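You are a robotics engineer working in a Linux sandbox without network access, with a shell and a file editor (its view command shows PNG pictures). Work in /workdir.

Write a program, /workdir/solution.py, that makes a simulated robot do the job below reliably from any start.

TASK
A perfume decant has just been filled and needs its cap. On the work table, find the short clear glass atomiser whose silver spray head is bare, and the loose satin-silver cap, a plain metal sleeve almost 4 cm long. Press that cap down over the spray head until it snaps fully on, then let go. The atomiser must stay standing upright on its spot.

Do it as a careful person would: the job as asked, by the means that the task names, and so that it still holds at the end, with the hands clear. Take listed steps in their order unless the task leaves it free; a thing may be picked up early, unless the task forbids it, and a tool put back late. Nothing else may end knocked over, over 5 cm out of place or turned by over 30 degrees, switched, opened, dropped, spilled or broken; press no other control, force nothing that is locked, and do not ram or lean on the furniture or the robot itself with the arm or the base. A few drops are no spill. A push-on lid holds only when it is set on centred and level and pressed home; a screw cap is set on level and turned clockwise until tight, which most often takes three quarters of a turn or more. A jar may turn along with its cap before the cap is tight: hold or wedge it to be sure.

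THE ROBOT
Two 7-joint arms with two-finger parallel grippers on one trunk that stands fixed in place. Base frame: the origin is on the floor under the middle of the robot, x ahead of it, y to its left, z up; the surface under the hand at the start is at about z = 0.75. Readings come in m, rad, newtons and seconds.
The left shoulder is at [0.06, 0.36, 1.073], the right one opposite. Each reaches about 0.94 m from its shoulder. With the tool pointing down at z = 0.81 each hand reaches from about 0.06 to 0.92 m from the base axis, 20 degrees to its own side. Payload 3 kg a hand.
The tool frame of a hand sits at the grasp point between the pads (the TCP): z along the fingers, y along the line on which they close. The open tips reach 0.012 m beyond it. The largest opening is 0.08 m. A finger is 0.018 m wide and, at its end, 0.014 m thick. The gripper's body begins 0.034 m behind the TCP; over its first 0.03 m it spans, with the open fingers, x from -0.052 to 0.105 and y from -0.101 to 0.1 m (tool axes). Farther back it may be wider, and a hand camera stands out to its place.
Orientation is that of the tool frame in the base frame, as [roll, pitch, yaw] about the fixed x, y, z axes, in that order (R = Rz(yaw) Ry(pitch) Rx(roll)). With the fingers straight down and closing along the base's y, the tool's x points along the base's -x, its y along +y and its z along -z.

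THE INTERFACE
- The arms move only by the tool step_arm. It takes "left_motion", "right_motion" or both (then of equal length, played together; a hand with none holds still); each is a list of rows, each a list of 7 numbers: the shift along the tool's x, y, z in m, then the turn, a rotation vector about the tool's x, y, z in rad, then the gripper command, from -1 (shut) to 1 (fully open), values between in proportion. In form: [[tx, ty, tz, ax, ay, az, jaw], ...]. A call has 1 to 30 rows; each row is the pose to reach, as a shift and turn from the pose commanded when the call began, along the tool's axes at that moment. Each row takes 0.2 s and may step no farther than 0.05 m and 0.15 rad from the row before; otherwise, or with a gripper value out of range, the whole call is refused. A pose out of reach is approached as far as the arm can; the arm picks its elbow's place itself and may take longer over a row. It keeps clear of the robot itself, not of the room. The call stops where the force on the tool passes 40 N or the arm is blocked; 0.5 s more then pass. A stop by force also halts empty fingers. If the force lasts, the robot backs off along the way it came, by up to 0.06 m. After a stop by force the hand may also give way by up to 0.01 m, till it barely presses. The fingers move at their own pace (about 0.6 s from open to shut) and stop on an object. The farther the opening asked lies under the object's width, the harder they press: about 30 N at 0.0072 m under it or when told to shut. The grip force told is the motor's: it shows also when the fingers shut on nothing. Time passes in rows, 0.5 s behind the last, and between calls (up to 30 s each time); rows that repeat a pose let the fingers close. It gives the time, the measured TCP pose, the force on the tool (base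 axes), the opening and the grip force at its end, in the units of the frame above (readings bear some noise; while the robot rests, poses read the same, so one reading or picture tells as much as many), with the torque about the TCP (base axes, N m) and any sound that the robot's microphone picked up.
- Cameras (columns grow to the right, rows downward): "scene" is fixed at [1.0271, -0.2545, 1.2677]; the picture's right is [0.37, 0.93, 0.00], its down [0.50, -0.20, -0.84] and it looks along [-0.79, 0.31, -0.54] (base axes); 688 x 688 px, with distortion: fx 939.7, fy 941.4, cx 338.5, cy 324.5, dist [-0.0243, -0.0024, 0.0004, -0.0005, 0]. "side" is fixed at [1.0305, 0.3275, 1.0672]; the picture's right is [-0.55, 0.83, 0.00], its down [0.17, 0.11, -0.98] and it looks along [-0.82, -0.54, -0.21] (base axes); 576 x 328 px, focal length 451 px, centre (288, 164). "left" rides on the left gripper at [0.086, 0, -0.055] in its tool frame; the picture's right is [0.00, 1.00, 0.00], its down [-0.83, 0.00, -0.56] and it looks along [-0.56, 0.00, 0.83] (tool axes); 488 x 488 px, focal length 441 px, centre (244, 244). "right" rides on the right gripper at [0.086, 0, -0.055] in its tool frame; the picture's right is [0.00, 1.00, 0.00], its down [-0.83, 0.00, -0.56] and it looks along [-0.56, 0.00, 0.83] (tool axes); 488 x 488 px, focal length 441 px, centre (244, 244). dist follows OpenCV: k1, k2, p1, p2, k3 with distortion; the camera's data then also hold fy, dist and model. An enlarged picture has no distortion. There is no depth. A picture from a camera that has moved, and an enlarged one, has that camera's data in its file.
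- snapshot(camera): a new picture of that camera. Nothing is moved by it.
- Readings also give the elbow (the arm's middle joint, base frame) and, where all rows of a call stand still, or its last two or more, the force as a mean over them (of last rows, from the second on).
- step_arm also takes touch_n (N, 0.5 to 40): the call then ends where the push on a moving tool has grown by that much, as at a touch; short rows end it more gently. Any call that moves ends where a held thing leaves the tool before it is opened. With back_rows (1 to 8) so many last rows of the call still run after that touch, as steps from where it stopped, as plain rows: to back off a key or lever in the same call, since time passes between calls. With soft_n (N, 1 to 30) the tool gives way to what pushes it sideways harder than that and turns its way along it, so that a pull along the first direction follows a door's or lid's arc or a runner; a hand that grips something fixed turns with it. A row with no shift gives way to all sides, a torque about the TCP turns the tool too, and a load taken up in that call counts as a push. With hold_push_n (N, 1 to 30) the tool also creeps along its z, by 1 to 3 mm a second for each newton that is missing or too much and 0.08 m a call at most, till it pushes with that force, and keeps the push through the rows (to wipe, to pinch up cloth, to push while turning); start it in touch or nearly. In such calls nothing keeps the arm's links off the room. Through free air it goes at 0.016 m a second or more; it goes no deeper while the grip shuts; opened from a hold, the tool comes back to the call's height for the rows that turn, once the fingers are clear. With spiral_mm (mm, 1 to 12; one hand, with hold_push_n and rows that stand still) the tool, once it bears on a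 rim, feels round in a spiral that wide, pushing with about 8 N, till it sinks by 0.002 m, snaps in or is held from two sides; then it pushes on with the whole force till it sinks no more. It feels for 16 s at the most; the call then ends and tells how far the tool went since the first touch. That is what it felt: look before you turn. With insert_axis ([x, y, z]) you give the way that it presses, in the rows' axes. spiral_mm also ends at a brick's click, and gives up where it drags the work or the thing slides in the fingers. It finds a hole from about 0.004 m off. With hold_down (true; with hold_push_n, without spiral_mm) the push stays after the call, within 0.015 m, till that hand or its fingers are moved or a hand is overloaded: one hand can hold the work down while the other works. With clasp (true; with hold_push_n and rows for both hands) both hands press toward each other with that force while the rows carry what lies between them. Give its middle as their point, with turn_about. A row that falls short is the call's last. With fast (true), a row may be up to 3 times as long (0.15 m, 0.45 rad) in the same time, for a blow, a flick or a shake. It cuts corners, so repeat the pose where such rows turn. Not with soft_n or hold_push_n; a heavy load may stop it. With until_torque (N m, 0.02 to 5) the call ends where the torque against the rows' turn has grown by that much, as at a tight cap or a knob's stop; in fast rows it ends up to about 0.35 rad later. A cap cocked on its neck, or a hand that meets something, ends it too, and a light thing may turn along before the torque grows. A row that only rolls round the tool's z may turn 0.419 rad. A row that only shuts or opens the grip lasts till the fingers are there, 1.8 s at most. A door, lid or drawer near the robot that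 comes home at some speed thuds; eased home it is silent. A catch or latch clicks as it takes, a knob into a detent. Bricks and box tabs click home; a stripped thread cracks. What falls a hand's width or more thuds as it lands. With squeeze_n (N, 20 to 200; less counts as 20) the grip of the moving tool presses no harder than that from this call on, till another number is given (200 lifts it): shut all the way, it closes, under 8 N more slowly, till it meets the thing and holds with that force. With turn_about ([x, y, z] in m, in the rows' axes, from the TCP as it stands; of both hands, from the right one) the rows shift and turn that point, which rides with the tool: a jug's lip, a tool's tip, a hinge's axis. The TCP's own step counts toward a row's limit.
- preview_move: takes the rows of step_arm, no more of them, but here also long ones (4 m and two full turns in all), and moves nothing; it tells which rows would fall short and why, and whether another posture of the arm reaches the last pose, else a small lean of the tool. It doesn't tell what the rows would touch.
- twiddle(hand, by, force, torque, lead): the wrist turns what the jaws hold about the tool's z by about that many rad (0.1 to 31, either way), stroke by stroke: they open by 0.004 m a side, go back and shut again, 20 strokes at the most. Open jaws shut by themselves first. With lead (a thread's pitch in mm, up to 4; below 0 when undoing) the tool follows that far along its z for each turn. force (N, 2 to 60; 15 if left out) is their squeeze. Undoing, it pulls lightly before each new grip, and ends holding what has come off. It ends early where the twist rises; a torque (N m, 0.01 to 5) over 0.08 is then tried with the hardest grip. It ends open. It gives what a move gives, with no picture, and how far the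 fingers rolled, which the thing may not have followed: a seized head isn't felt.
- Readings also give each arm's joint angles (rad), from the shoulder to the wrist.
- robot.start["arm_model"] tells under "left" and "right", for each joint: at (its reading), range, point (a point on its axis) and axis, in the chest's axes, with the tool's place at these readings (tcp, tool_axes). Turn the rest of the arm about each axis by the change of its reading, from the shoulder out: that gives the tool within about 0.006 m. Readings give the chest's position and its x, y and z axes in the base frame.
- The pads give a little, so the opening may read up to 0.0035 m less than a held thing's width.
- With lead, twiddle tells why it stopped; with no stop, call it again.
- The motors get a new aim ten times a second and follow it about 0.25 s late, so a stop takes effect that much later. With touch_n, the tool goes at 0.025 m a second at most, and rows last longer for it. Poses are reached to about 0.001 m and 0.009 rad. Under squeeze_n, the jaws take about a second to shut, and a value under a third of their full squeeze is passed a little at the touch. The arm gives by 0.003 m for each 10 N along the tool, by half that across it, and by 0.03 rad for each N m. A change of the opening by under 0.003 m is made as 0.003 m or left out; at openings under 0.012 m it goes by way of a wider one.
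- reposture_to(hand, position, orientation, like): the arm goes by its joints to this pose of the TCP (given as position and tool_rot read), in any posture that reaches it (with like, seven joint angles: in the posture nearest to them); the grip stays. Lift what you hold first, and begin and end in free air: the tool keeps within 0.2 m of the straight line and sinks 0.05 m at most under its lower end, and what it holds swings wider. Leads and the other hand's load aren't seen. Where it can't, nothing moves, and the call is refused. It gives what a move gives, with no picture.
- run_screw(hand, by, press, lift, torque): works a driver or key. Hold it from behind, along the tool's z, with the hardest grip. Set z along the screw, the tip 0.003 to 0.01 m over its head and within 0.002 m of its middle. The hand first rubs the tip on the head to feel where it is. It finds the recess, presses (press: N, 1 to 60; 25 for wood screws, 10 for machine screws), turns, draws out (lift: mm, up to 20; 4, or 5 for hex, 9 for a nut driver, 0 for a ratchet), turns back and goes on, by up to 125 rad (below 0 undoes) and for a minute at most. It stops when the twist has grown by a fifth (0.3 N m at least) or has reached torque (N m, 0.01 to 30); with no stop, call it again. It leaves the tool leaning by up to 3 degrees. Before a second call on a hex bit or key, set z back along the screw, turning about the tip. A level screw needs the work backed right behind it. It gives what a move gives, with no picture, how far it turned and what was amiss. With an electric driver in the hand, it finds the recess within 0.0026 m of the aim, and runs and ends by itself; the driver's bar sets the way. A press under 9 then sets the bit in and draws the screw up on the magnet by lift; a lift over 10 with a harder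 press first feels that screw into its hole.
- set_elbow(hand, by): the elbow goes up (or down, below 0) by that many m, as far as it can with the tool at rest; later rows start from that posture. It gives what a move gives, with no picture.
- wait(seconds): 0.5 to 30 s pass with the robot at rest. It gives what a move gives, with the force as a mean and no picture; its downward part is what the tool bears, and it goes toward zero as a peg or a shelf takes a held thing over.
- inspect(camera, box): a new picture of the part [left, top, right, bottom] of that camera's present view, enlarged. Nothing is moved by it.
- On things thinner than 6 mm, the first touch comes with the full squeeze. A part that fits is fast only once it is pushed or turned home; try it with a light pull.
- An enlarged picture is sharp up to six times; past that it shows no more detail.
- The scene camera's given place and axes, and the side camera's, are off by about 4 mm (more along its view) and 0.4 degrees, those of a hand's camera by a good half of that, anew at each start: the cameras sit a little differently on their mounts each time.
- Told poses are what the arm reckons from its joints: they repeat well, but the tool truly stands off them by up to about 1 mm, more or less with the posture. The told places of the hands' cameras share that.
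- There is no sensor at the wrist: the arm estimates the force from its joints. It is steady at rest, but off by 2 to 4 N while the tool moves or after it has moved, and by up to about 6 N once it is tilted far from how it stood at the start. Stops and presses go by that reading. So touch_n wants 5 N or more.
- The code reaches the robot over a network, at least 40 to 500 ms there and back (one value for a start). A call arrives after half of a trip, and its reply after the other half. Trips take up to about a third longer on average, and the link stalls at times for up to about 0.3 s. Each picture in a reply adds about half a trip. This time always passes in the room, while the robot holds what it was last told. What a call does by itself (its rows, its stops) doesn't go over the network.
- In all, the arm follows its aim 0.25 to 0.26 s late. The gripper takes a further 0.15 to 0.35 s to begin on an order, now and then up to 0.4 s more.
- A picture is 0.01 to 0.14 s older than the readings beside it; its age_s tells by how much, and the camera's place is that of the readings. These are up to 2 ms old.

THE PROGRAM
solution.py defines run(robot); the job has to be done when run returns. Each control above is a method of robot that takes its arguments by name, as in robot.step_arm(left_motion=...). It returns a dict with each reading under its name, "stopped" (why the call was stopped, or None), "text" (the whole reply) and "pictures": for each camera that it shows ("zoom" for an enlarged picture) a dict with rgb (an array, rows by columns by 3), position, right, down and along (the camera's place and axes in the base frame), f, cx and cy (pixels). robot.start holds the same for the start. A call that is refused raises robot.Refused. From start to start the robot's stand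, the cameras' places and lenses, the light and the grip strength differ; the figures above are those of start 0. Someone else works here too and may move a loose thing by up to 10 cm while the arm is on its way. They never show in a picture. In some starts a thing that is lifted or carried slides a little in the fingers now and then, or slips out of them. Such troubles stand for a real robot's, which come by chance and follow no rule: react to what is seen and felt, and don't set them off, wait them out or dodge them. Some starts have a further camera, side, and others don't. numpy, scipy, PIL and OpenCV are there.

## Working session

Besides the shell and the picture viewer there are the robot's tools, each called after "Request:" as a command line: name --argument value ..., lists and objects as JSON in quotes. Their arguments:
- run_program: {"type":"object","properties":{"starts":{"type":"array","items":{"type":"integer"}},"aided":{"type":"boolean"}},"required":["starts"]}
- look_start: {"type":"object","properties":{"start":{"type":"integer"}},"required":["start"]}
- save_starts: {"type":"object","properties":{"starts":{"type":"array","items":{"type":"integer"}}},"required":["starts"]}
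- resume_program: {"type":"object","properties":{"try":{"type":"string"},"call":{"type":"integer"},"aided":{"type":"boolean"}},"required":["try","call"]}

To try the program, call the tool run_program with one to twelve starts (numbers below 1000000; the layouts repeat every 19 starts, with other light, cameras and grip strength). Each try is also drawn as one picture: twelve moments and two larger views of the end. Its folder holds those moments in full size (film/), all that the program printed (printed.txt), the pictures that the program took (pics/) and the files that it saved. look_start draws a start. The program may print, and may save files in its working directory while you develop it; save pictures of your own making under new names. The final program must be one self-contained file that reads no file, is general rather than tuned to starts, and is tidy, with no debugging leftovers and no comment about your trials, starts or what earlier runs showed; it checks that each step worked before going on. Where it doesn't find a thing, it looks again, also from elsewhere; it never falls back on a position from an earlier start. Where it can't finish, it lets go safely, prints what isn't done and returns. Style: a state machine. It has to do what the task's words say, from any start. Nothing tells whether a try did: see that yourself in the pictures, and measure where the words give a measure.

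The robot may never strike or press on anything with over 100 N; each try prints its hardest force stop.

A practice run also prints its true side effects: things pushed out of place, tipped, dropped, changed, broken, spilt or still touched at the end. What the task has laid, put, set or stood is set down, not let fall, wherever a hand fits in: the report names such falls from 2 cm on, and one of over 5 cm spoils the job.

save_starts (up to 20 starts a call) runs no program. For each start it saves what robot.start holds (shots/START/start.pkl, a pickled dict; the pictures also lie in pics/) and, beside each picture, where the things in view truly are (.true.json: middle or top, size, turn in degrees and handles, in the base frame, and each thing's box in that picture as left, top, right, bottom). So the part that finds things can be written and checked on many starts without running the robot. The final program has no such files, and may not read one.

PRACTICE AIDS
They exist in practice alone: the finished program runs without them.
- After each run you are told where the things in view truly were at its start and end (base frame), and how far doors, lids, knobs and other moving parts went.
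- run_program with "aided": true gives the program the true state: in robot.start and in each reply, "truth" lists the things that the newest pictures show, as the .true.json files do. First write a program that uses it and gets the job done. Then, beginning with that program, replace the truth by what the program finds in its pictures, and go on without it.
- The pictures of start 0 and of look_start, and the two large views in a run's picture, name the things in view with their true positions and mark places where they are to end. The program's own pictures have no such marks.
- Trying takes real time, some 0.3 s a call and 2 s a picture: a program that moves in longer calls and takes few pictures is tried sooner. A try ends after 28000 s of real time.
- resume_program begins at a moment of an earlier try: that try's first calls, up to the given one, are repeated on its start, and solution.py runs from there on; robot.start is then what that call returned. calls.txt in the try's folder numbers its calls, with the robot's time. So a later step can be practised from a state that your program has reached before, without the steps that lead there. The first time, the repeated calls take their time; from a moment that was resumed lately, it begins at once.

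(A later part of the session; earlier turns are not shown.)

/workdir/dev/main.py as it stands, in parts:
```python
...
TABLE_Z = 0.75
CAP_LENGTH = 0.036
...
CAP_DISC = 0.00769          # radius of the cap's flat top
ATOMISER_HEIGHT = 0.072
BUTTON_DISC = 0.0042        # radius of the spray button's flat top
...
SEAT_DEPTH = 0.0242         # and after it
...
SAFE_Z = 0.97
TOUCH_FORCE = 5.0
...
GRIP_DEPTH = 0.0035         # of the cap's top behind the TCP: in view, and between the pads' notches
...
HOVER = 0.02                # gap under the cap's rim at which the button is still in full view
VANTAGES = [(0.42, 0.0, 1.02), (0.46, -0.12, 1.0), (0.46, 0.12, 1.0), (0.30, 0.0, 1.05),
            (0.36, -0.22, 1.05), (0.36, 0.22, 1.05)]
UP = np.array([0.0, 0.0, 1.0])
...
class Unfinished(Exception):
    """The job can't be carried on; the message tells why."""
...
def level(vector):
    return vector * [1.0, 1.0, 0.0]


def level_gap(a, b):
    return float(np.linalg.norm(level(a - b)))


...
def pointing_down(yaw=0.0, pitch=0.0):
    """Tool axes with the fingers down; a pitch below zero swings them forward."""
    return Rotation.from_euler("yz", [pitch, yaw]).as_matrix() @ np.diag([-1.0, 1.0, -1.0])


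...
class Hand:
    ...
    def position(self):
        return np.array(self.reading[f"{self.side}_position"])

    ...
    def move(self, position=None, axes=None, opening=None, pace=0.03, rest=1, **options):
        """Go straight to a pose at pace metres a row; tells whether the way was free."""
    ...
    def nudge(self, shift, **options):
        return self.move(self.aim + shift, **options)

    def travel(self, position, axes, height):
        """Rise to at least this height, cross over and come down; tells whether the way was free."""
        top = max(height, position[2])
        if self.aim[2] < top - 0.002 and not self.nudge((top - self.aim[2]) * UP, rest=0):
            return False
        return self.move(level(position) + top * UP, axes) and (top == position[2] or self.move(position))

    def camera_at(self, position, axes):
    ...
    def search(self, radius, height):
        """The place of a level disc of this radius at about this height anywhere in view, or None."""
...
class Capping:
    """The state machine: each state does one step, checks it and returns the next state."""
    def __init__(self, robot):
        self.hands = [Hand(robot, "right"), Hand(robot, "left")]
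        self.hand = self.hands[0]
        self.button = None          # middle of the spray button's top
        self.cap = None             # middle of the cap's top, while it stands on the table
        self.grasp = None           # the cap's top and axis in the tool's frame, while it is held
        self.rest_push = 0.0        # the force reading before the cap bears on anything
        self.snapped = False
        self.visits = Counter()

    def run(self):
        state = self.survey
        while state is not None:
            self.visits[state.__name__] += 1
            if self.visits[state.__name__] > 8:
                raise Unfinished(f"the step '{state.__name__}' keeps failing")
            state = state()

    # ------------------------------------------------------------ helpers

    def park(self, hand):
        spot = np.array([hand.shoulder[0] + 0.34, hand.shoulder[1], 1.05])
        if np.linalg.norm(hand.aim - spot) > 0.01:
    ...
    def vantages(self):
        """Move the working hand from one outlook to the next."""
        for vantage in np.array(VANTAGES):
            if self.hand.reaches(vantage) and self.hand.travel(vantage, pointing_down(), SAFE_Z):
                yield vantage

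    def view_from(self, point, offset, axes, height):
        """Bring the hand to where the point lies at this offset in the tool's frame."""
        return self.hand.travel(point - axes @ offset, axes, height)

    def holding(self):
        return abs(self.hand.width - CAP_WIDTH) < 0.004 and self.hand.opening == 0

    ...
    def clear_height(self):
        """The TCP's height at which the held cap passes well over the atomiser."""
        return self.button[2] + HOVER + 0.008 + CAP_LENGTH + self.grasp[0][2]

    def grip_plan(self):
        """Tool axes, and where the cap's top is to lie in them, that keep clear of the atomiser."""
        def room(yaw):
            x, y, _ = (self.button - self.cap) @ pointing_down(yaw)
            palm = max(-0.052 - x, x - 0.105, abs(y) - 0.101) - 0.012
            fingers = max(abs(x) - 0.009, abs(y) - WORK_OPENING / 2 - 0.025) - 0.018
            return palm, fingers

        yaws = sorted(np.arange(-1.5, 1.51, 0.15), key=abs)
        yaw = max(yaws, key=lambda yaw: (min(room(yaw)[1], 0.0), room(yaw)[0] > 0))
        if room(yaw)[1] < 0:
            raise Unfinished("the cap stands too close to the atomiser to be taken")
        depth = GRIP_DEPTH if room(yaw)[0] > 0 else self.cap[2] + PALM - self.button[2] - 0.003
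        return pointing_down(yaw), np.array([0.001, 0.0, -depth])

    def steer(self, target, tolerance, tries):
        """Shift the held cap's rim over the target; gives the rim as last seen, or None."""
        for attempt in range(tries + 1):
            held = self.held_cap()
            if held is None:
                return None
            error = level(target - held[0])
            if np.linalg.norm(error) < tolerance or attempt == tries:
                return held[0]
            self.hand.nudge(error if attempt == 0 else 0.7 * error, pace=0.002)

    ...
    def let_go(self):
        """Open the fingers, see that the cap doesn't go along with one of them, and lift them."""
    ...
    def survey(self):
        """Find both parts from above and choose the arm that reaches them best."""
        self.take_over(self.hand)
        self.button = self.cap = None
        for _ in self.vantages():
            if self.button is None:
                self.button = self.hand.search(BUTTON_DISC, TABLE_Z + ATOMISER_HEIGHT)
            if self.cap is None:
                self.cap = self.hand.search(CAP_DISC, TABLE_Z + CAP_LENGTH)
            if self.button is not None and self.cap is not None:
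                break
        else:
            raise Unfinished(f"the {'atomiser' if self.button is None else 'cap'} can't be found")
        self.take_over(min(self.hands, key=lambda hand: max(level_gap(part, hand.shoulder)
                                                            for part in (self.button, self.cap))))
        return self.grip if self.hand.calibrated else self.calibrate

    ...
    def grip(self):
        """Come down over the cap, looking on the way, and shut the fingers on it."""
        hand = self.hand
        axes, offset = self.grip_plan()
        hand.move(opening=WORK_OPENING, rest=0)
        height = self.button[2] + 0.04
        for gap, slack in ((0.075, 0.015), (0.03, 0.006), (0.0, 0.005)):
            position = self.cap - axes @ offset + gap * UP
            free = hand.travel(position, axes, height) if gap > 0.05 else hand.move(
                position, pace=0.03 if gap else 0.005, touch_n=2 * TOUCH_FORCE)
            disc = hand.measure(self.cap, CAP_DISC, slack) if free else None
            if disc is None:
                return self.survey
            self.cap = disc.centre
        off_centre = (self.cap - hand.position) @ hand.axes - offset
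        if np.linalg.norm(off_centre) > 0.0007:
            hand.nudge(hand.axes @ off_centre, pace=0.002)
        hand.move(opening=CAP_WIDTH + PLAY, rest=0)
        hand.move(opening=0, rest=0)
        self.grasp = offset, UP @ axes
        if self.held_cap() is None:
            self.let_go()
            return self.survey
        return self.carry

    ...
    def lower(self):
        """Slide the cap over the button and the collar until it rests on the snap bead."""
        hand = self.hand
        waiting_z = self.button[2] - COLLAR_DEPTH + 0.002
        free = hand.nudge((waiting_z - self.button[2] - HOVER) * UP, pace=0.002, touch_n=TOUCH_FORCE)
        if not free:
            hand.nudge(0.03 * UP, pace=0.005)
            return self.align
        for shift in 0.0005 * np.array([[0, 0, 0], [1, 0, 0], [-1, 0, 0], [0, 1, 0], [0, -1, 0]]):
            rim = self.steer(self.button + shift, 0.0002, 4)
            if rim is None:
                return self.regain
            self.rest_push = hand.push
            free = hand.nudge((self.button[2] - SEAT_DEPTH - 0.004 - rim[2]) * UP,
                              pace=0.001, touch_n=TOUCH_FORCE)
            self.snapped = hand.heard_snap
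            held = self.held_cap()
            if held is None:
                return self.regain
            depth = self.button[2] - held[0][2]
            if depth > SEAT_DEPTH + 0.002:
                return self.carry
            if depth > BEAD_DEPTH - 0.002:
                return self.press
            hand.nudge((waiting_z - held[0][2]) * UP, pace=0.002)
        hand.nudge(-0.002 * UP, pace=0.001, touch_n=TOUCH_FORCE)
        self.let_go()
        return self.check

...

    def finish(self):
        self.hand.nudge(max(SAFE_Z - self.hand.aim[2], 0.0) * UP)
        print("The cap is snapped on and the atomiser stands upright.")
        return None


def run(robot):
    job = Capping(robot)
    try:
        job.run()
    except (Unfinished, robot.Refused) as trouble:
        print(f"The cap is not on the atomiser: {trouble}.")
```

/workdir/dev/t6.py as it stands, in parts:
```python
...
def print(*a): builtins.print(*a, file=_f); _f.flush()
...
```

View /tmp/m.png

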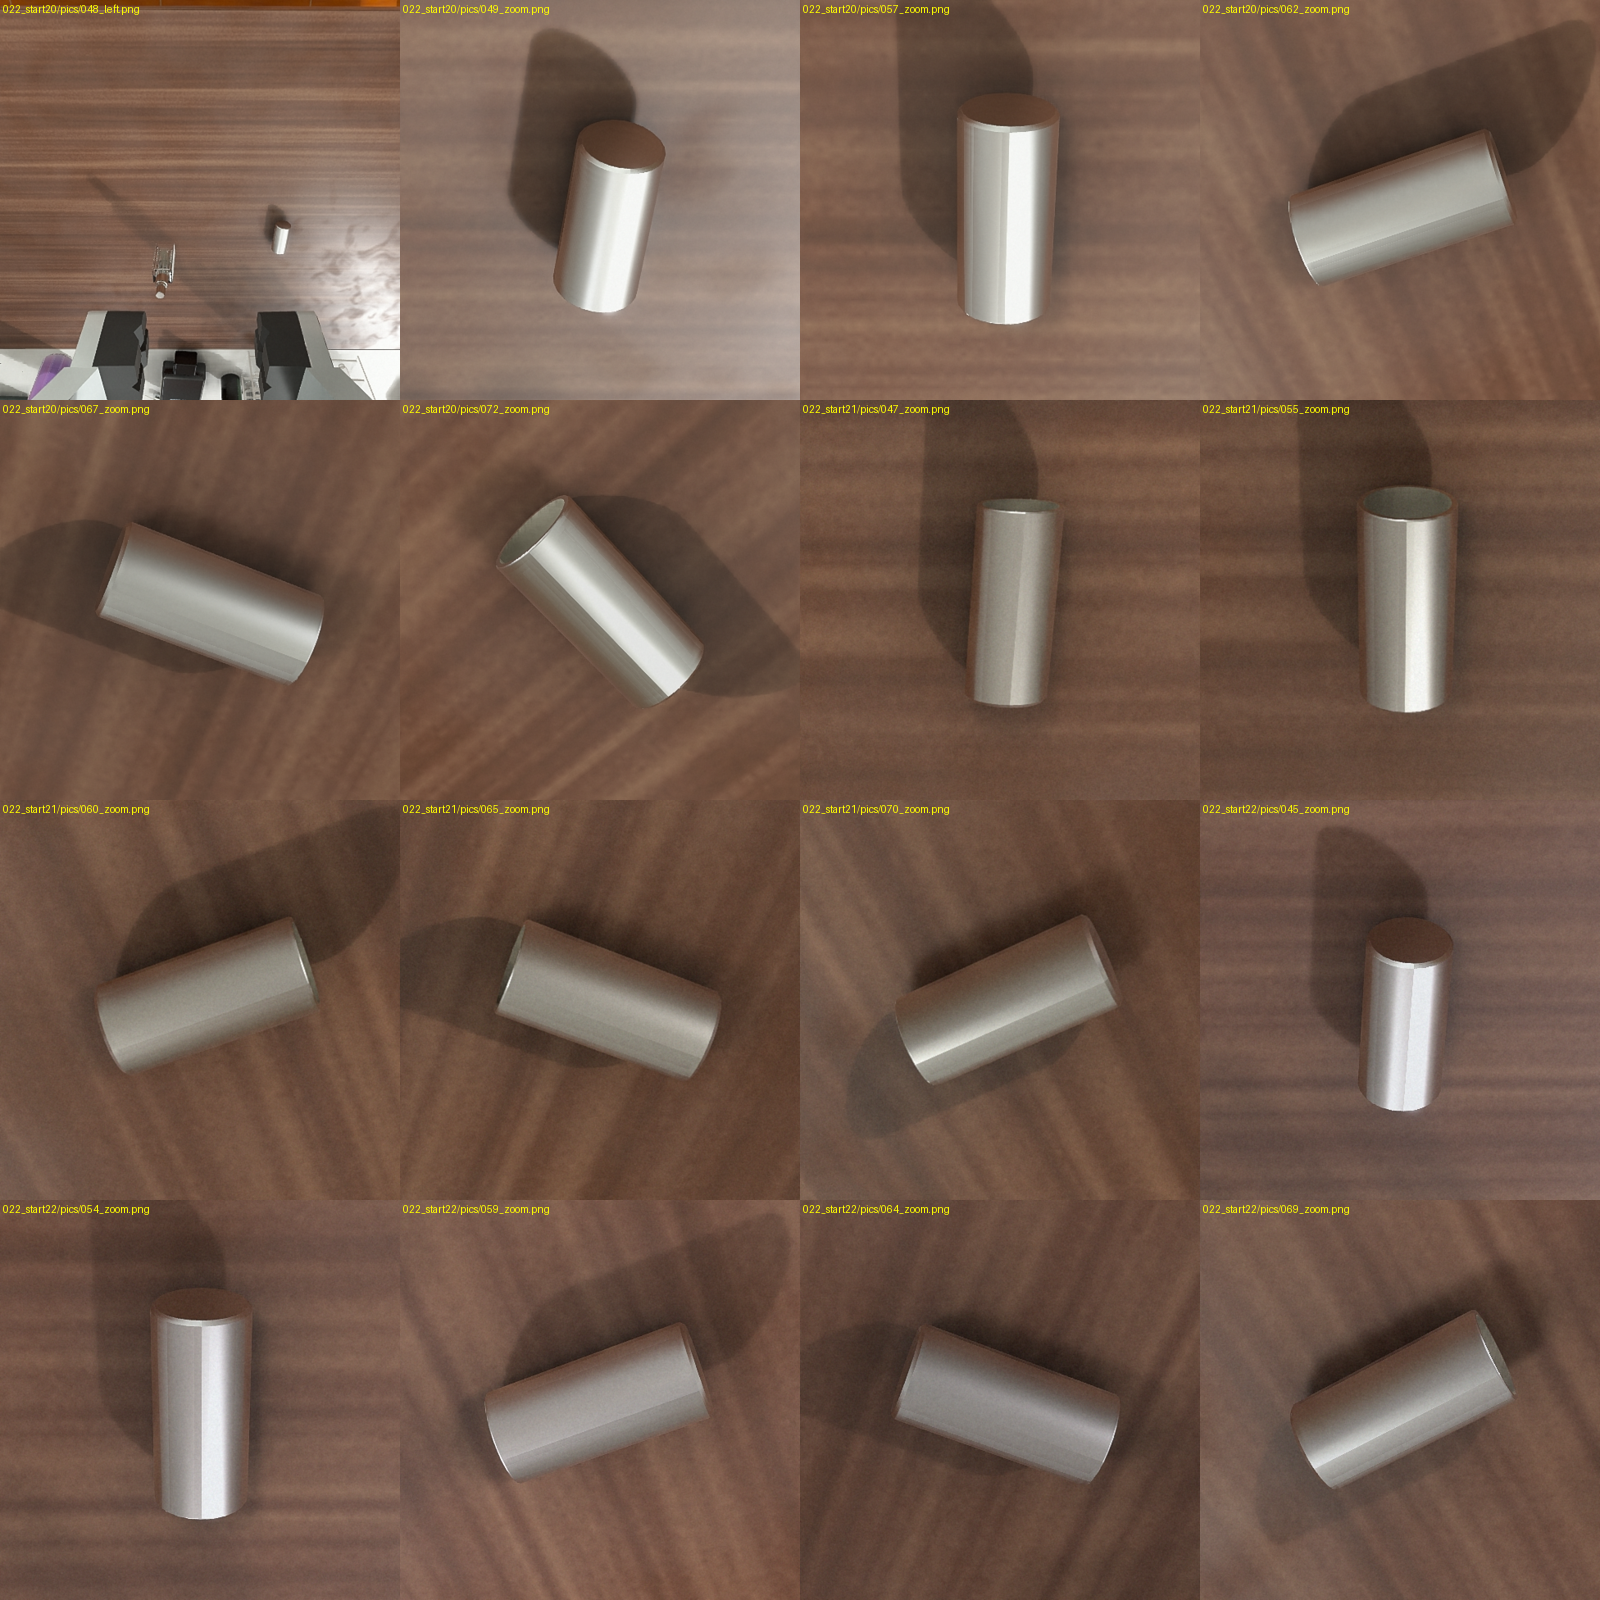

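```bash
cd /workdir; cp dev/main.py dev/main_v1.py; python3 - <<'E'
s=open('dev/main.py').read()
def rep(a,b):
    global s
    assert s.count(a)==1,(s.count(a),a)
    s=s.replace(a,b)
rep('''        state = self.survey
        while state is not None:
            self.visits[state.__name__] += 1
            if self.visits[state.__name__] > 8:
                raise Unfinished(f"the step '{state.__name__}' keeps failing")
            state = state()
''','''        state = self.survey
        while state is not None:
            self.visits[state.__name__] += 1
            try:
                if self.visits[state.__name__] > MOST_VISITS:
                    raise Unfinished(f"the step '{state.__name__}' keeps failing")
                state = state()
            except (Unfinished, self.robot.Refused) as trouble:
                print(f"Not done: the cap is not known to be snapped on, as {trouble}.")
                state = None if self.visits["give_up"] else self.give_up
''')
rep('''        self.hands = [Hand''','''        self.robot = robot
        self.hands = [Hand''')
rep('''VANTAGES = [''','''MOST_VISITS = 8             # of any one state
VANTAGES = [''')
rep('''    job = Capping(robot)
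    try:
        job.run()
    except (Unfinished, robot.Refused) as trouble:
        print(f"The cap is not on the atomiser: {trouble}.")
''','''    Capping(robot).run()
''')
rep('''        self.button = self.cap = None
        for _ in self.vantages():
            if self.button is None:
                self.button = self.hand.search(BUTTON_DISC, TABLE_Z + ATOMISER_HEIGHT)
''','''        known, self.button, self.cap = self.button, None, None
        for _ in self.vantages():
            if self.button is None:
                self.button = self.hand.search(BUTTON_DISC, TABLE_Z + ATOMISER_HEIGHT)
            if self.button is None and known is not None:
                top = self.hand.search(CAP_DISC, known[2] + CAP_LENGTH - SEAT_DEPTH)
                if top is not None and level_gap(top, known) < 0.12:
                    self.button = level(top) + known[2] * UP
                    return self.check
''')
rep('''        yaws = sorted(np.arange(-1.5, 1.51, 0.15), key=abs)
''','''        if self.cap[2] > self.button[2]:
            return pointing_down(), np.array([0.001, 0.0, -GRIP_DEPTH])
        yaws = sorted(np.arange(-1.5, 1.51, 0.15), key=abs)
''')
rep('''        height = self.button[2] + 0.04
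''','''        height = max(self.button[2], self.cap[2]) + 0.04
''')
rep('''        for shift in 0.0005 * np.array([[0, 0, 0], [1, 0, 0], [-1, 0, 0], [0, 1, 0], [0, -1, 0]]):
            rim = self.steer(self.button + shift, 0.0002, 4)
''','''        for shift in 0.0005 * np.array([[0, 0], [0, 0], [1, 0], [-1, 0], [0, 1], [0, -1]]):
            rim = self.steer(self.button + [*shift, 0.0])
''')
rep('''    def steer(self, target, tolerance, tries):
        """Shift the held cap's rim over the target; gives the rim as last seen, or None."""
        for attempt in range(tries + 1):
''','''    def steer(self, target, tolerance=0.00025, tries=6):
        """Shift the held cap's rim over the target; gives the rim as last seen, or None."""
        for attempt in range(tries + 1):
''')
rep('''        self.cap = disc.centre
        return self.press_on_top
''','''        self.cap = disc.centre
        return self.press_on_top if proud < 0.004 else self.grip
''')
rep('''    def finish(self):
''','''    def give_up(self):
        """Stand a held cap back where it was taken, let go and lift the hand clear."""
        hand = self.hand
        if self.grasp is not None:
            top = hand.position + hand.axes @ self.grasp[0]
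            on_atomiser = level_gap(top, self.button) < 0.01 and top[2] - CAP_LENGTH < self.button[2]
            if self.holding() and not on_atomiser:
                self.view_from(self.cap + 0.01 * UP, self.grasp[0], hand.aim_axes, self.clear_height())
                hand.nudge(-0.015 * UP, pace=0.002, touch_n=TOUCH_FORCE)
            self.let_go()
        hand.rise()
        return None

    def finish(self):
''')
rep('''        self.hand.nudge(max(SAFE_Z - self.hand.aim[2], 0.0) * UP)
''','''        self.hand.rise()
''')
rep('''    def travel(self, position, axes, height):
        """Rise to at least this height, cross over and come down; tells whether the way was free."""
        top = max(height, position[2])
        if self.aim[2] < top - 0.002 and not self.nudge((top - self.aim[2]) * UP, rest=0):
            return False
        return self.move(level(position) + top * UP, axes) and (top == position[2] or self.move(position))
''','''    def rise(self, height=SAFE_Z):
        return self.aim[2] > height - 0.002 or self.nudge((height - self.aim[2]) * UP, rest=0)

    def travel(self, position, axes, height):
        """Rise to at least this height, cross over and come down; tells whether the way was free."""
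        top = max(height, position[2])
        return (self.rise(top) and self.move(level(position) + top * UP, axes)
                and (top == position[2] or self.move(position)))
''')
open('dev/main.py','w').write(s)
E
python3 -c "import sys; sys.path.insert(0,'dev'); import main"; cat dev/main.py dev/wrap.py > solution.py
```

```text
(no output)
```

Request:
run_program --starts '[100,101,102,103,104,105,106,107,108,109]'

```text
start 100: the program ran to its end; ended at 82 s after 74 calls; force stops 0; side effects: none; picture: runs/023_start100/film.png
truly, at the start (base frame, m): spray pump middle [0.62, -0.04, 0.787], turned 90.0 degrees; toner cap middle [0.851, -0.214, 0.918], turned 178.0 degrees; lettered box lid middle [0.722, -0.454, 0.778], turned 91.0 degrees; test tube middle [0.853, 0.217, 0.832], turned 90.0 degrees; test tube middle [0.852, 0.192, 0.832], turned 90.0 degrees; test tube middle [0.85, 0.167, 0.832], turned 90.0 degrees; flat gift box middle [0.722, -0.454, 0.77], turned 91.0 degrees; long satin overcap middle [0.62, 0.1, 0.768], turned 90.0 degrees; test tube middle [0.848, 0.142, 0.832], turned 90.0 degrees; toner bottle middle [0.851, -0.214, 0.835], turned 178.0 degrees; square sample cap middle [0.881, 0.19, 0.842], turned 86.0 degrees; square sample cap middle [0.882, 0.215, 0.838], turned 98.0 degrees; test tube middle [0.846, 0.117, 0.832], turned 90.0 degrees; short silver-capped atomiser button middle [0.62, -0.04, 0.817], slid to -0.0 (shut 0.0, open 0.003); wide sample cap middle [0.877, 0.14, 0.82], turned 90.0 degrees; yellow-capped sample vial middle [0.881, 0.19, 0.798], turned 86.0 degrees
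truly, at the end (base frame, m): spray pump middle [0.62, -0.041, 0.787], turned 90.0 degrees; long satin overcap middle [0.62, -0.041, 0.816], turned 90.0 degrees; short silver-capped atomiser button middle [0.62, -0.041, 0.817], slid to -0.0 (shut 0.0, open 0.003); short silver-capped perfume atomiser middle [0.62, -0.041, 0.777], turned 90.0 degrees; toner cap middle [0.851, -0.214, 0.918], turned 178.0 degrees; flacon cap middle [0.833, -0.021, 0.764], turned 84.0 degrees; flacon cap middle [0.829, -0.129, 0.764], turned 93.0 degrees; spray pump middle [0.877, -0.026, 0.765], turned 84.0 degrees; test tube middle [0.846, 0.117, 0.832], turned 90.0 degrees; spray pump middle [0.872, -0.127, 0.765], turned 93.0 degrees; test tube middle [0.848, 0.142, 0.832], turned 90.0 degrees; toner bottle middle [0.851, -0.214, 0.835], turned 178.0 degrees; dropper cap middle [0.896, 0.049, 0.806], turned 125.0 degrees; sample cap middle [0.883, -0.189, 0.815], turned 90.0 degrees; test tube middle [0.85, 0.167, 0.832], turned 90.0 degrees; black perfume flacon middle [0.886, -0.027, 0.764], turned 84.0 degrees
truly, parts that move: short silver-capped atomiser button slides from 0 (shut) to 3 (open) mm: -0 at the start, -0 to -0 on the way, -0 at the end
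The cap is snapped on and the atomiser stands upright.
survey calibrate grip carry align lower | press heard: snap check finish

start 101: the program ran to its end; ended at 69 s after 61 calls; force stops 0; side effects: none; picture: runs/023_start101/film.png
truly, at the start (base frame, m): spray pump middle [0.52, -0.09, 0.787], turned 90.0 degrees; test tube middle [0.753, 0.167, 0.832], turned 90.0 degrees; test tube middle [0.752, 0.142, 0.832], turned 90.0 degrees; short silver-capped atomiser button middle [0.52, -0.09, 0.817], slid to -0.0 (shut 0.0, open 0.003); long satin overcap middle [0.52, 0.05, 0.768], turned 90.0 degrees; test tube middle [0.75, 0.117, 0.832], turned 90.0 degrees; test tube middle [0.748, 0.092, 0.832], turned 90.0 degrees; square sample cap middle [0.782, 0.165, 0.838], turned 98.0 degrees; square sample cap middle [0.781, 0.14, 0.842], turned 86.0 degrees; test tube middle [0.746, 0.067, 0.832], turned 90.0 degrees; toner cap middle [0.751, -0.264, 0.918], turned 178.0 degrees; short silver-capped perfume atomiser middle [0.52, -0.09, 0.777], turned 90.0 degrees; wide sample cap middle [0.777, 0.09, 0.82], turned 90.0 degrees; red-capped sample vial middle [0.782, 0.165, 0.796], turned 98.0 degrees; yellow-capped sample vial middle [0.781, 0.14, 0.798], turned 86.0 degrees; slim glass vial middle [0.78, 0.346, 0.819], turned 88.0 degrees
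truly, at the end (base frame, m): spray pump middle [0.52, -0.09, 0.787], turned 90.0 degrees; long satin overcap middle [0.52, -0.09, 0.816], turned 90.0 degrees; short silver-capped atomiser button middle [0.52, -0.09, 0.817], slid to -0.0 (shut 0.0, open 0.003); short silver-capped perfume atomiser middle [0.52, -0.09, 0.777], turned 90.0 degrees; toner cap middle [0.751, -0.264, 0.918], turned 178.0 degrees; flacon cap middle [0.733, -0.071, 0.764], turned 84.0 degrees; flacon cap middle [0.729, -0.179, 0.764], turned 93.0 degrees; test tube middle [0.746, 0.067, 0.832], turned 90.0 degrees; test tube middle [0.748, 0.092, 0.832], turned 90.0 degrees; toner bottle middle [0.751, -0.264, 0.835], turned 178.0 degrees; dropper cap middle [0.797, 0.0, 0.806], turned 125.0 degrees; test tube middle [0.75, 0.117, 0.832], turned 90.0 degrees; black perfume flacon middle [0.786, -0.077, 0.764], turned 84.0 degrees; large storage basket middle [0.626, 0.482, 0.83], turned 89.0 degrees; wide sample cap middle [0.777, 0.09, 0.82], turned 90.0 degrees; green perfume flacon middle [0.781, -0.176, 0.764], turned 93.0 degrees
truly, parts that move: short silver-capped atomiser button slides from 0 (shut) to 3 (open) mm: -0 at the start, -0 to -0 on the way, -0 at the end
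The cap is snapped on and the atomiser stands upright.
survey calibrate grip carry align lower | press heard: snap check finish

start 102: the program ran to its end; ended at 91 s after 66 calls; force stops 0; side effects: none; picture: runs/023_start102/film.png
truly, at the start (base frame, m): spray pump middle [0.57, -0.09, 0.787], turned 90.0 degrees; long satin overcap middle [0.57, 0.05, 0.768], turned 90.0 degrees; test tube middle [0.802, 0.142, 0.832], turned 90.0 degrees; test tube middle [0.803, 0.167, 0.832], turned 90.0 degrees; test tube middle [0.8, 0.117, 0.832], turned 90.0 degrees; test tube middle [0.798, 0.092, 0.832], turned 90.0 degrees; test tube middle [0.796, 0.067, 0.832], turned 90.0 degrees; square sample cap middle [0.832, 0.165, 0.838], turned 98.0 degrees; toner cap middle [0.801, -0.264, 0.918], turned 178.0 degrees; wide sample cap middle [0.827, 0.09, 0.82], turned 90.0 degrees; short silver-capped atomiser button middle [0.57, -0.09, 0.817], slid to -0.0 (shut 0.0, open 0.003); test tube rack middle [0.813, 0.104, 0.786], turned 86.0 degrees; red-capped sample vial middle [0.832, 0.165, 0.796], turned 98.0 degrees; gold-capped sample vial middle [0.827, 0.09, 0.787], turned 90.0 degrees; short silver-capped perfume atomiser middle [0.57, -0.09, 0.777], turned 90.0 degrees; dropper cap middle [0.846, -0.001, 0.806], turned 125.0 degrees
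truly, at the end (base frame, m): spray pump middle [0.57, -0.09, 0.787], turned 90.0 degrees; long satin overcap middle [0.57, -0.09, 0.816], turned 90.0 degrees; short silver-capped atomiser button middle [0.57, -0.09, 0.817], slid to -0.0 (shut 0.0, open 0.003); short silver-capped perfume atomiser middle [0.57, -0.09, 0.777], turned 90.0 degrees; toner cap middle [0.801, -0.264, 0.918], turned 178.0 degrees; flacon cap middle [0.783, -0.071, 0.764], turned 84.0 degrees; flacon cap middle [0.779, -0.179, 0.764], turned 93.0 degrees; test tube middle [0.796, 0.067, 0.832], turned 90.0 degrees; test tube middle [0.798, 0.092, 0.832], turned 90.0 degrees; toner bottle middle [0.801, -0.264, 0.835], turned 178.0 degrees; dropper cap middle [0.846, -0.001, 0.806], turned 125.0 degrees; sample cap middle [0.833, -0.239, 0.815], turned 90.0 degrees; test tube middle [0.8, 0.117, 0.832], turned 90.0 degrees; black perfume flacon middle [0.836, -0.077, 0.764], turned 84.0 degrees; wide sample cap middle [0.827, 0.09, 0.82], turned 90.0 degrees; green perfume flacon middle [0.831, -0.176, 0.764], turned 93.0 degrees
truly, parts that move: short silver-capped atomiser button slides from 0 (shut) to 3 (open) mm: -0 at the start, -0 to -0 on the way, -0 at the end
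The cap is snapped on and the atomiser stands upright.
survey calibrate grip carry align lower | press heard: snap check finish

start 103: the program ran to its end; ended at 119 s after 74 calls; force stops 0; side effects: none; picture: runs/023_start103/film.png
truly, at the start (base frame, m): spray pump middle [0.62, -0.09, 0.787], turned 90.0 degrees; toner cap middle [0.851, -0.264, 0.918], turned 178.0 degrees; long satin overcap middle [0.62, 0.05, 0.768], turned 90.0 degrees; short silver-capped atomiser button middle [0.62, -0.09, 0.817], slid to -0.0 (shut 0.0, open 0.003); toner bottle middle [0.851, -0.264, 0.835], turned 178.0 degrees; short silver-capped perfume atomiser middle [0.62, -0.09, 0.777], turned 90.0 degrees; white wiping cloth middle [0.725, 0.42, 0.754], its own corners [[0.788, 0.363, 0.754], [0.771, 0.492, 0.754], [0.662, 0.477, 0.754], [0.68, 0.348, 0.755]], 100% lying open; large storage basket middle [0.726, 0.482, 0.83], turned 89.0 degrees; sample cap middle [0.883, -0.239, 0.815], turned 90.0 degrees; lettered box lid middle [0.722, -0.504, 0.778], turned 91.0 degrees; test tube middle [0.853, 0.167, 0.832], turned 90.0 degrees; test tube middle [0.852, 0.142, 0.832], turned 90.0 degrees; flacon cap middle [0.829, -0.179, 0.764], turned 93.0 degrees; wide sample cap middle [0.908, -0.26, 0.813], turned 90.0 degrees; test tube middle [0.85, 0.117, 0.832], turned 90.0 degrees; flat gift box middle [0.722, -0.504, 0.77], turned 91.0 degrees
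truly, at the end (base frame, m): spray pump middle [0.62, -0.09, 0.787], turned 90.0 degrees; long satin overcap middle [0.62, -0.09, 0.816], turned 90.0 degrees; short silver-capped atomiser button middle [0.62, -0.09, 0.817], slid to -0.0 (shut 0.0, open 0.003); short silver-capped perfume atomiser middle [0.62, -0.09, 0.777], turned 90.0 degrees; toner cap middle [0.851, -0.264, 0.918], turned 178.0 degrees; flacon cap middle [0.833, -0.071, 0.764], turned 84.0 degrees; flacon cap middle [0.829, -0.179, 0.764], turned 93.0 degrees; test tube middle [0.846, 0.067, 0.832], turned 90.0 degrees; test tube middle [0.848, 0.092, 0.832], turned 90.0 degrees; toner bottle middle [0.851, -0.264, 0.835], turned 178.0 degrees; dropper cap middle [0.896, -0.001, 0.806], turned 125.0 degrees; test tube middle [0.85, 0.117, 0.832], turned 90.0 degrees; black perfume flacon middle [0.886, -0.077, 0.764], turned 84.0 degrees; wide sample cap middle [0.877, 0.09, 0.82], turned 90.0 degrees; green perfume flacon middle [0.881, -0.176, 0.764], turned 93.0 degrees; dropper bottle middle [0.896, -0.001, 0.785], turned 125.0 degrees
truly, parts that move: short silver-capped atomiser button slides from 0 (shut) to 3 (open) mm: -0 at the start, -0 to -0 on the way, -0 at the end
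The cap is snapped on and the atomiser stands upright.
survey calibrate grip carry align lower | press heard: snap check finish

start 104: the program ran to its end; ended at 93 s after 91 calls; force stops 0; side effects: none; picture: runs/023_start104/film.png
truly, at the start (base frame, m): spray pump middle [0.62, -0.04, 0.787], turned 90.0 degrees; short silver-capped atomiser button middle [0.62, -0.04, 0.817], slid to -0.0 (shut 0.0, open 0.003); long satin overcap middle [0.62, 0.1, 0.768], turned 90.0 degrees; short silver-capped perfume atomiser middle [0.62, -0.04, 0.777], turned 90.0 degrees; toner cap middle [0.851, -0.214, 0.918], turned 178.0 degrees; lettered box lid middle [0.722, -0.454, 0.778], turned 91.0 degrees; toner bottle middle [0.851, -0.214, 0.835], turned 178.0 degrees; flat gift box middle [0.722, -0.454, 0.77], turned 91.0 degrees; test tube middle [0.853, 0.217, 0.832], turned 90.0 degrees; test tube middle [0.852, 0.192, 0.832], turned 90.0 degrees; test tube middle [0.85, 0.167, 0.832], turned 90.0 degrees; test tube middle [0.848, 0.142, 0.832], turned 90.0 degrees; flacon cap middle [0.829, -0.129, 0.764], turned 93.0 degrees; test tube middle [0.846, 0.117, 0.832], turned 90.0 degrees; white wiping cloth middle [0.725, 0.47, 0.754], its own corners [[0.788, 0.414, 0.754], [0.77, 0.542, 0.754], [0.661, 0.527, 0.754], [0.679, 0.398, 0.755]], 100% lying open; large storage basket middle [0.726, 0.532, 0.83], turned 89.0 degrees
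truly, at the end (base frame, m): spray pump middle [0.62, -0.04, 0.787], turned 90.0 degrees; long satin overcap middle [0.62, -0.04, 0.816], turned 90.0 degrees; short silver-capped atomiser button middle [0.62, -0.04, 0.817], slid to -0.0 (shut 0.0, open 0.003); short silver-capped perfume atomiser middle [0.62, -0.04, 0.777], turned 90.0 degrees; toner cap middle [0.851, -0.214, 0.918], turned 178.0 degrees; flacon cap middle [0.833, -0.021, 0.764], turned 84.0 degrees; flacon cap middle [0.829, -0.129, 0.764], turned 93.0 degrees; test tube middle [0.846, 0.117, 0.832], turned 90.0 degrees; test tube middle [0.848, 0.142, 0.832], turned 90.0 degrees; toner bottle middle [0.851, -0.214, 0.835], turned 178.0 degrees; dropper cap middle [0.896, 0.05, 0.806], turned 125.0 degrees; test tube middle [0.85, 0.167, 0.832], turned 90.0 degrees; wide sample cap middle [0.877, 0.14, 0.82], turned 90.0 degrees; dropper bottle middle [0.896, 0.05, 0.785], turned 125.0 degrees; green perfume flacon middle [0.881, -0.126, 0.764], turned 93.0 degrees; dropper cap middle [0.916, 0.085, 0.804], turned 120.0 degrees
truly, parts that move: short silver-capped atomiser button slides from 0 (shut) to 3 (open) mm: -0 at the start, -0 to -0 on the way, -0 at the end
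The cap is snapped on and the atomiser stands upright.
survey calibrate grip carry align lower | | press heard: snap check finish

start 105: the program ran to its end; ended at 87 s after 66 calls; force stops 0; side effects: none; picture: runs/023_start105/film.png
truly, at the start (base frame, m): spray pump middle [0.52, -0.09, 0.787], turned 90.0 degrees; test tube middle [0.753, 0.167, 0.832], turned 90.0 degrees; test tube middle [0.752, 0.142, 0.832], turned 90.0 degrees; test tube middle [0.75, 0.117, 0.832], turned 90.0 degrees; square sample cap middle [0.781, 0.14, 0.842], turned 86.0 degrees; square sample cap middle [0.782, 0.165, 0.838], turned 98.0 degrees; test tube middle [0.748, 0.092, 0.832], turned 90.0 degrees; test tube middle [0.746, 0.067, 0.832], turned 90.0 degrees; wide sample cap middle [0.777, 0.09, 0.82], turned 90.0 degrees; test tube rack middle [0.763, 0.104, 0.786], turned 86.0 degrees; gold-capped sample vial middle [0.777, 0.09, 0.787], turned 90.0 degrees; dropper cap middle [0.816, 0.035, 0.804], turned 120.0 degrees; short silver-capped atomiser button middle [0.52, -0.09, 0.817], slid to -0.0 (shut 0.0, open 0.003); dropper cap middle [0.797, 0.0, 0.806], turned 125.0 degrees; slim glass vial middle [0.78, 0.346, 0.819], turned 88.0 degrees; toner cap middle [0.751, -0.264, 0.918], turned 178.0 degrees
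truly, at the end (base frame, m): spray pump middle [0.52, -0.09, 0.787], turned 90.0 degrees; long satin overcap middle [0.52, -0.09, 0.816], turned 90.0 degrees; short silver-capped atomiser button middle [0.52, -0.09, 0.817], slid to -0.0 (shut 0.0, open 0.003); short silver-capped perfume atomiser middle [0.52, -0.09, 0.777], turned 90.0 degrees; toner cap middle [0.751, -0.264, 0.918], turned 178.0 degrees; flacon cap middle [0.733, -0.071, 0.764], turned 84.0 degrees; flacon cap middle [0.729, -0.179, 0.764], turned 93.0 degrees; test tube middle [0.746, 0.067, 0.832], turned 90.0 degrees; test tube middle [0.748, 0.092, 0.832], turned 90.0 degrees; toner bottle middle [0.751, -0.264, 0.835], turned 178.0 degrees; dropper cap middle [0.797, 0.0, 0.806], turned 125.0 degrees; sample cap middle [0.783, -0.239, 0.815], turned 90.0 degrees; test tube middle [0.75, 0.117, 0.832], turned 90.0 degrees; black perfume flacon middle [0.786, -0.077, 0.764], turned 84.0 degrees; large storage basket middle [0.626, 0.482, 0.83], turned 89.0 degrees; wide sample cap middle [0.777, 0.09, 0.82], turned 90.0 degrees
truly, parts that move: short silver-capped atomiser button slides from 0 (shut) to 3 (open) mm: -0 at the start, -0 to -0 on the way, -0 at the end
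The cap is snapped on and the atomiser stands upright.
survey calibrate grip carry align lower | press heard: snap check finish

start 106: the program ran to its end; ended at 76 s after 70 calls; force stops 0; side effects: none; picture: runs/023_start106/film.png
truly, at the start (base frame, m): spray pump middle [0.57, -0.09, 0.787], turned 90.0 degrees; toner cap middle [0.801, -0.264, 0.918], turned 178.0 degrees; short silver-capped atomiser button middle [0.57, -0.09, 0.817], slid to -0.0 (shut 0.0, open 0.003); toner bottle middle [0.801, -0.264, 0.835], turned 178.0 degrees; long satin overcap middle [0.57, 0.05, 0.768], turned 90.0 degrees; short silver-capped perfume atomiser middle [0.57, -0.09, 0.777], turned 90.0 degrees; sample cap middle [0.833, -0.239, 0.815], turned 90.0 degrees; sample cap middle [0.842, -0.261, 0.814], turned 90.0 degrees; test tube middle [0.802, 0.142, 0.832], turned 90.0 degrees; test tube middle [0.8, 0.117, 0.832], turned 90.0 degrees; flacon cap middle [0.779, -0.179, 0.764], turned 93.0 degrees; test tube middle [0.803, 0.167, 0.832], turned 90.0 degrees; test tube middle [0.798, 0.092, 0.832], turned 90.0 degrees; wide sample cap middle [0.858, -0.26, 0.813], turned 90.0 degrees; test tube middle [0.796, 0.067, 0.832], turned 90.0 degrees; lettered box lid middle [0.672, -0.504, 0.778], turned 91.0 degrees
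truly, at the end (base frame, m): spray pump middle [0.57, -0.09, 0.787], turned 90.0 degrees; long satin overcap middle [0.57, -0.09, 0.816], turned 90.0 degrees; short silver-capped atomiser button middle [0.57, -0.09, 0.817], slid to -0.0 (shut 0.0, open 0.003); short silver-capped perfume atomiser middle [0.57, -0.09, 0.777], turned 90.0 degrees; toner cap middle [0.801, -0.264, 0.918], turned 178.0 degrees; flacon cap middle [0.783, -0.071, 0.764], turned 84.0 degrees; flacon cap middle [0.779, -0.179, 0.764], turned 93.0 degrees; test tube middle [0.796, 0.067, 0.832], turned 90.0 degrees; test tube middle [0.798, 0.092, 0.832], turned 90.0 degrees; toner bottle middle [0.801, -0.264, 0.835], turned 178.0 degrees; dropper cap middle [0.847, 0.0, 0.806], turned 125.0 degrees; sample cap middle [0.833, -0.239, 0.815], turned 90.0 degrees; test tube middle [0.8, 0.117, 0.832], turned 90.0 degrees; black perfume flacon middle [0.836, -0.077, 0.764], turned 84.0 degrees; wide sample cap middle [0.827, 0.09, 0.82], turned 90.0 degrees; green perfume flacon middle [0.831, -0.176, 0.764], turned 93.0 degrees
truly, parts that move: short silver-capped atomiser button slides from 0 (shut) to 3 (open) mm: -0 at the start, -0 to -0 on the way, -0 at the end
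The cap is snapped on and the atomiser stands upright.
survey calibrate grip carry align lower | press heard: snap check finish

start 107: the program ran to its end; ended at 94 s after 85 calls; force stops 0; side effects: none; picture: runs/023_start107/film.png
truly, at the start (base frame, m): spray pump middle [0.52, -0.09, 0.787], turned 90.0 degrees; toner cap middle [0.751, -0.264, 0.918], turned 178.0 degrees; test tube middle [0.752, 0.142, 0.832], turned 90.0 degrees; test tube middle [0.753, 0.167, 0.832], turned 90.0 degrees; test tube middle [0.75, 0.117, 0.832], turned 90.0 degrees; test tube middle [0.748, 0.092, 0.832], turned 90.0 degrees; square sample cap middle [0.781, 0.14, 0.842], turned 86.0 degrees; test tube middle [0.746, 0.067, 0.832], turned 90.0 degrees; square sample cap middle [0.782, 0.165, 0.838], turned 98.0 degrees; lettered box lid middle [0.622, -0.504, 0.778], turned 91.0 degrees; long satin overcap middle [0.52, 0.05, 0.768], turned 90.0 degrees; toner bottle middle [0.751, -0.264, 0.835], turned 178.0 degrees; wide sample cap middle [0.777, 0.09, 0.82], turned 90.0 degrees; flat gift box middle [0.622, -0.504, 0.77], turned 91.0 degrees; yellow-capped sample vial middle [0.781, 0.14, 0.798], turned 86.0 degrees; red-capped sample vial middle [0.782, 0.165, 0.796], turned 98.0 degrees
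truly, at the end (base frame, m): spray pump middle [0.518, -0.089, 0.787], turned 90.0 degrees; long satin overcap middle [0.518, -0.089, 0.816], turned 90.0 degrees; short silver-capped atomiser button middle [0.518, -0.089, 0.817], slid to -0.0 (shut 0.0, open 0.003); short silver-capped perfume atomiser middle [0.518, -0.089, 0.777], turned 90.0 degrees; toner cap middle [0.751, -0.264, 0.918], turned 178.0 degrees; flacon cap middle [0.733, -0.071, 0.764], turned 84.0 degrees; flacon cap middle [0.729, -0.179, 0.764], turned 93.0 degrees; test tube middle [0.746, 0.067, 0.832], turned 90.0 degrees; test tube middle [0.748, 0.092, 0.832], turned 90.0 degrees; toner bottle middle [0.751, -0.264, 0.835], turned 178.0 degrees; dropper cap middle [0.797, 0.0, 0.806], turned 125.0 degrees; sample cap middle [0.783, -0.239, 0.815], turned 90.0 degrees; test tube middle [0.75, 0.117, 0.832], turned 90.0 degrees; black perfume flacon middle [0.786, -0.077, 0.764], turned 84.0 degrees; large storage basket middle [0.626, 0.482, 0.83], turned 89.0 degrees; wide sample cap middle [0.777, 0.09, 0.82], turned 90.0 degrees
truly, parts that move: short silver-capped atomiser button slides from 0 (shut) to 3 (open) mm: -0 at the start, -0 to -0 on the way, -0 at the end
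The cap is snapped on and the atomiser stands upright.
survey calibrate grip carry align lower | | press heard: snap check finish

start 108: the program ran to its end; ended at 73 s after 63 calls; force stops 0; side effects: none; picture: runs/023_start108/film.png
truly, at the start (base frame, m): spray pump middle [0.57, -0.09, 0.787], turned 90.0 degrees; short silver-capped atomiser button middle [0.57, -0.09, 0.817], slid to -0.0 (shut 0.0, open 0.003); test tube middle [0.803, 0.167, 0.832], turned 90.0 degrees; test tube middle [0.802, 0.142, 0.832], turned 90.0 degrees; square sample cap middle [0.832, 0.165, 0.838], turned 98.0 degrees; test tube middle [0.8, 0.117, 0.832], turned 90.0 degrees; square sample cap middle [0.831, 0.14, 0.842], turned 86.0 degrees; short silver-capped perfume atomiser middle [0.57, -0.09, 0.777], turned 90.0 degrees; test tube middle [0.798, 0.092, 0.832], turned 90.0 degrees; slim glass vial middle [0.83, 0.346, 0.819], turned 88.0 degrees; toner cap middle [0.801, -0.264, 0.918], turned 178.0 degrees; slim glass vial middle [0.831, 0.365, 0.819], turned 88.0 degrees; test tube middle [0.796, 0.067, 0.832], turned 90.0 degrees; large storage basket middle [0.676, 0.482, 0.83], turned 89.0 degrees; slim glass vial middle [0.833, 0.384, 0.819], turned 88.0 degrees; red-capped sample vial middle [0.832, 0.165, 0.796], turned 98.0 degrees
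truly, at the end (base frame, m): spray pump middle [0.57, -0.089, 0.787], turned 90.0 degrees; long satin overcap middle [0.57, -0.089, 0.816], turned 90.0 degrees; short silver-capped atomiser button middle [0.57, -0.089, 0.817], slid to -0.0 (shut 0.0, open 0.003); short silver-capped perfume atomiser middle [0.57, -0.089, 0.777], turned 90.0 degrees; toner cap middle [0.801, -0.264, 0.918], turned 178.0 degrees; flacon cap middle [0.783, -0.071, 0.764], turned 84.0 degrees; flacon cap middle [0.779, -0.179, 0.764], turned 93.0 degrees; test tube middle [0.796, 0.067, 0.832], turned 90.0 degrees; test tube middle [0.798, 0.092, 0.832], turned 90.0 degrees; toner bottle middle [0.801, -0.264, 0.835], turned 178.0 degrees; dropper cap middle [0.847, 0.0, 0.806], turned 125.0 degrees; test tube middle [0.8, 0.117, 0.832], turned 90.0 degrees; sample cap middle [0.833, -0.239, 0.815], turned 90.0 degrees; black perfume flacon middle [0.836, -0.077, 0.764], turned 84.0 degrees; wide sample cap middle [0.827, 0.09, 0.82], turned 90.0 degrees; green perfume flacon middle [0.831, -0.176, 0.764], turned 93.0 degrees
truly, parts that move: short silver-capped atomiser button slides from 0 (shut) to 3 (open) mm: -0 at the start, -0 to -0 on the way, -0 at the end
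The cap is snapped on and the atomiser stands upright.
survey calibrate grip carry align lower | press heard: snap check finish

start 109: the program ran to its end; ended at 84 s after 69 calls; force stops 0; side effects: none; picture: runs/023_start109/film.png
truly, at the start (base frame, m): spray pump middle [0.57, -0.09, 0.787], turned 90.0 degrees; short silver-capped atomiser button middle [0.57, -0.09, 0.817], slid to -0.0 (shut 0.0, open 0.003); test tube middle [0.803, 0.167, 0.832], turned 90.0 degrees; test tube middle [0.802, 0.142, 0.832], turned 90.0 degrees; test tube middle [0.8, 0.117, 0.832], turned 90.0 degrees; square sample cap middle [0.831, 0.14, 0.842], turned 86.0 degrees; square sample cap middle [0.832, 0.165, 0.838], turned 98.0 degrees; test tube middle [0.798, 0.092, 0.832], turned 90.0 degrees; test tube middle [0.796, 0.067, 0.832], turned 90.0 degrees; wide sample cap middle [0.827, 0.09, 0.82], turned 90.0 degrees; short silver-capped perfume atomiser middle [0.57, -0.09, 0.777], turned 90.0 degrees; red-capped sample vial middle [0.832, 0.165, 0.796], turned 98.0 degrees; yellow-capped sample vial middle [0.831, 0.14, 0.798], turned 86.0 degrees; toner cap middle [0.801, -0.264, 0.918], turned 178.0 degrees; test tube rack middle [0.813, 0.104, 0.786], turned 86.0 degrees; long satin overcap middle [0.57, 0.05, 0.768], turned 90.0 degrees
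truly, at the end (base frame, m): spray pump middle [0.57, -0.09, 0.787], turned 90.0 degrees; long satin overcap middle [0.57, -0.09, 0.816], turned 90.0 degrees; short silver-capped atomiser button middle [0.57, -0.09, 0.817], slid to -0.0 (shut 0.0, open 0.003); short silver-capped perfume atomiser middle [0.57, -0.09, 0.777], turned 90.0 degrees; toner cap middle [0.801, -0.264, 0.918], turned 178.0 degrees; flacon cap middle [0.783, -0.071, 0.764], turned 84.0 degrees; flacon cap middle [0.779, -0.179, 0.764], turned 93.0 degrees; test tube middle [0.796, 0.067, 0.832], turned 90.0 degrees; test tube middle [0.798, 0.092, 0.832], turned 90.0 degrees; toner bottle middle [0.801, -0.264, 0.835], turned 178.0 degrees; dropper cap middle [0.846, -0.001, 0.806], turned 125.0 degrees; test tube middle [0.8, 0.117, 0.832], turned 90.0 degrees; black perfume flacon middle [0.836, -0.077, 0.764], turned 84.0 degrees; wide sample cap middle [0.827, 0.09, 0.82], turned 90.0 degrees; green perfume flacon middle [0.831, -0.176, 0.764], turned 93.0 degrees; dropper bottle middle [0.846, -0.001, 0.785], turned 125.0 degrees
truly, parts that move: short silver-capped atomiser button slides from 0 (shut) to 3 (open) mm: -0 at the start, -0 to -0 on the way, -0 at the end
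The cap is snapped on and the atomiser stands upright.
survey calibrate grip carry align lower | press heard: snap check finish
```

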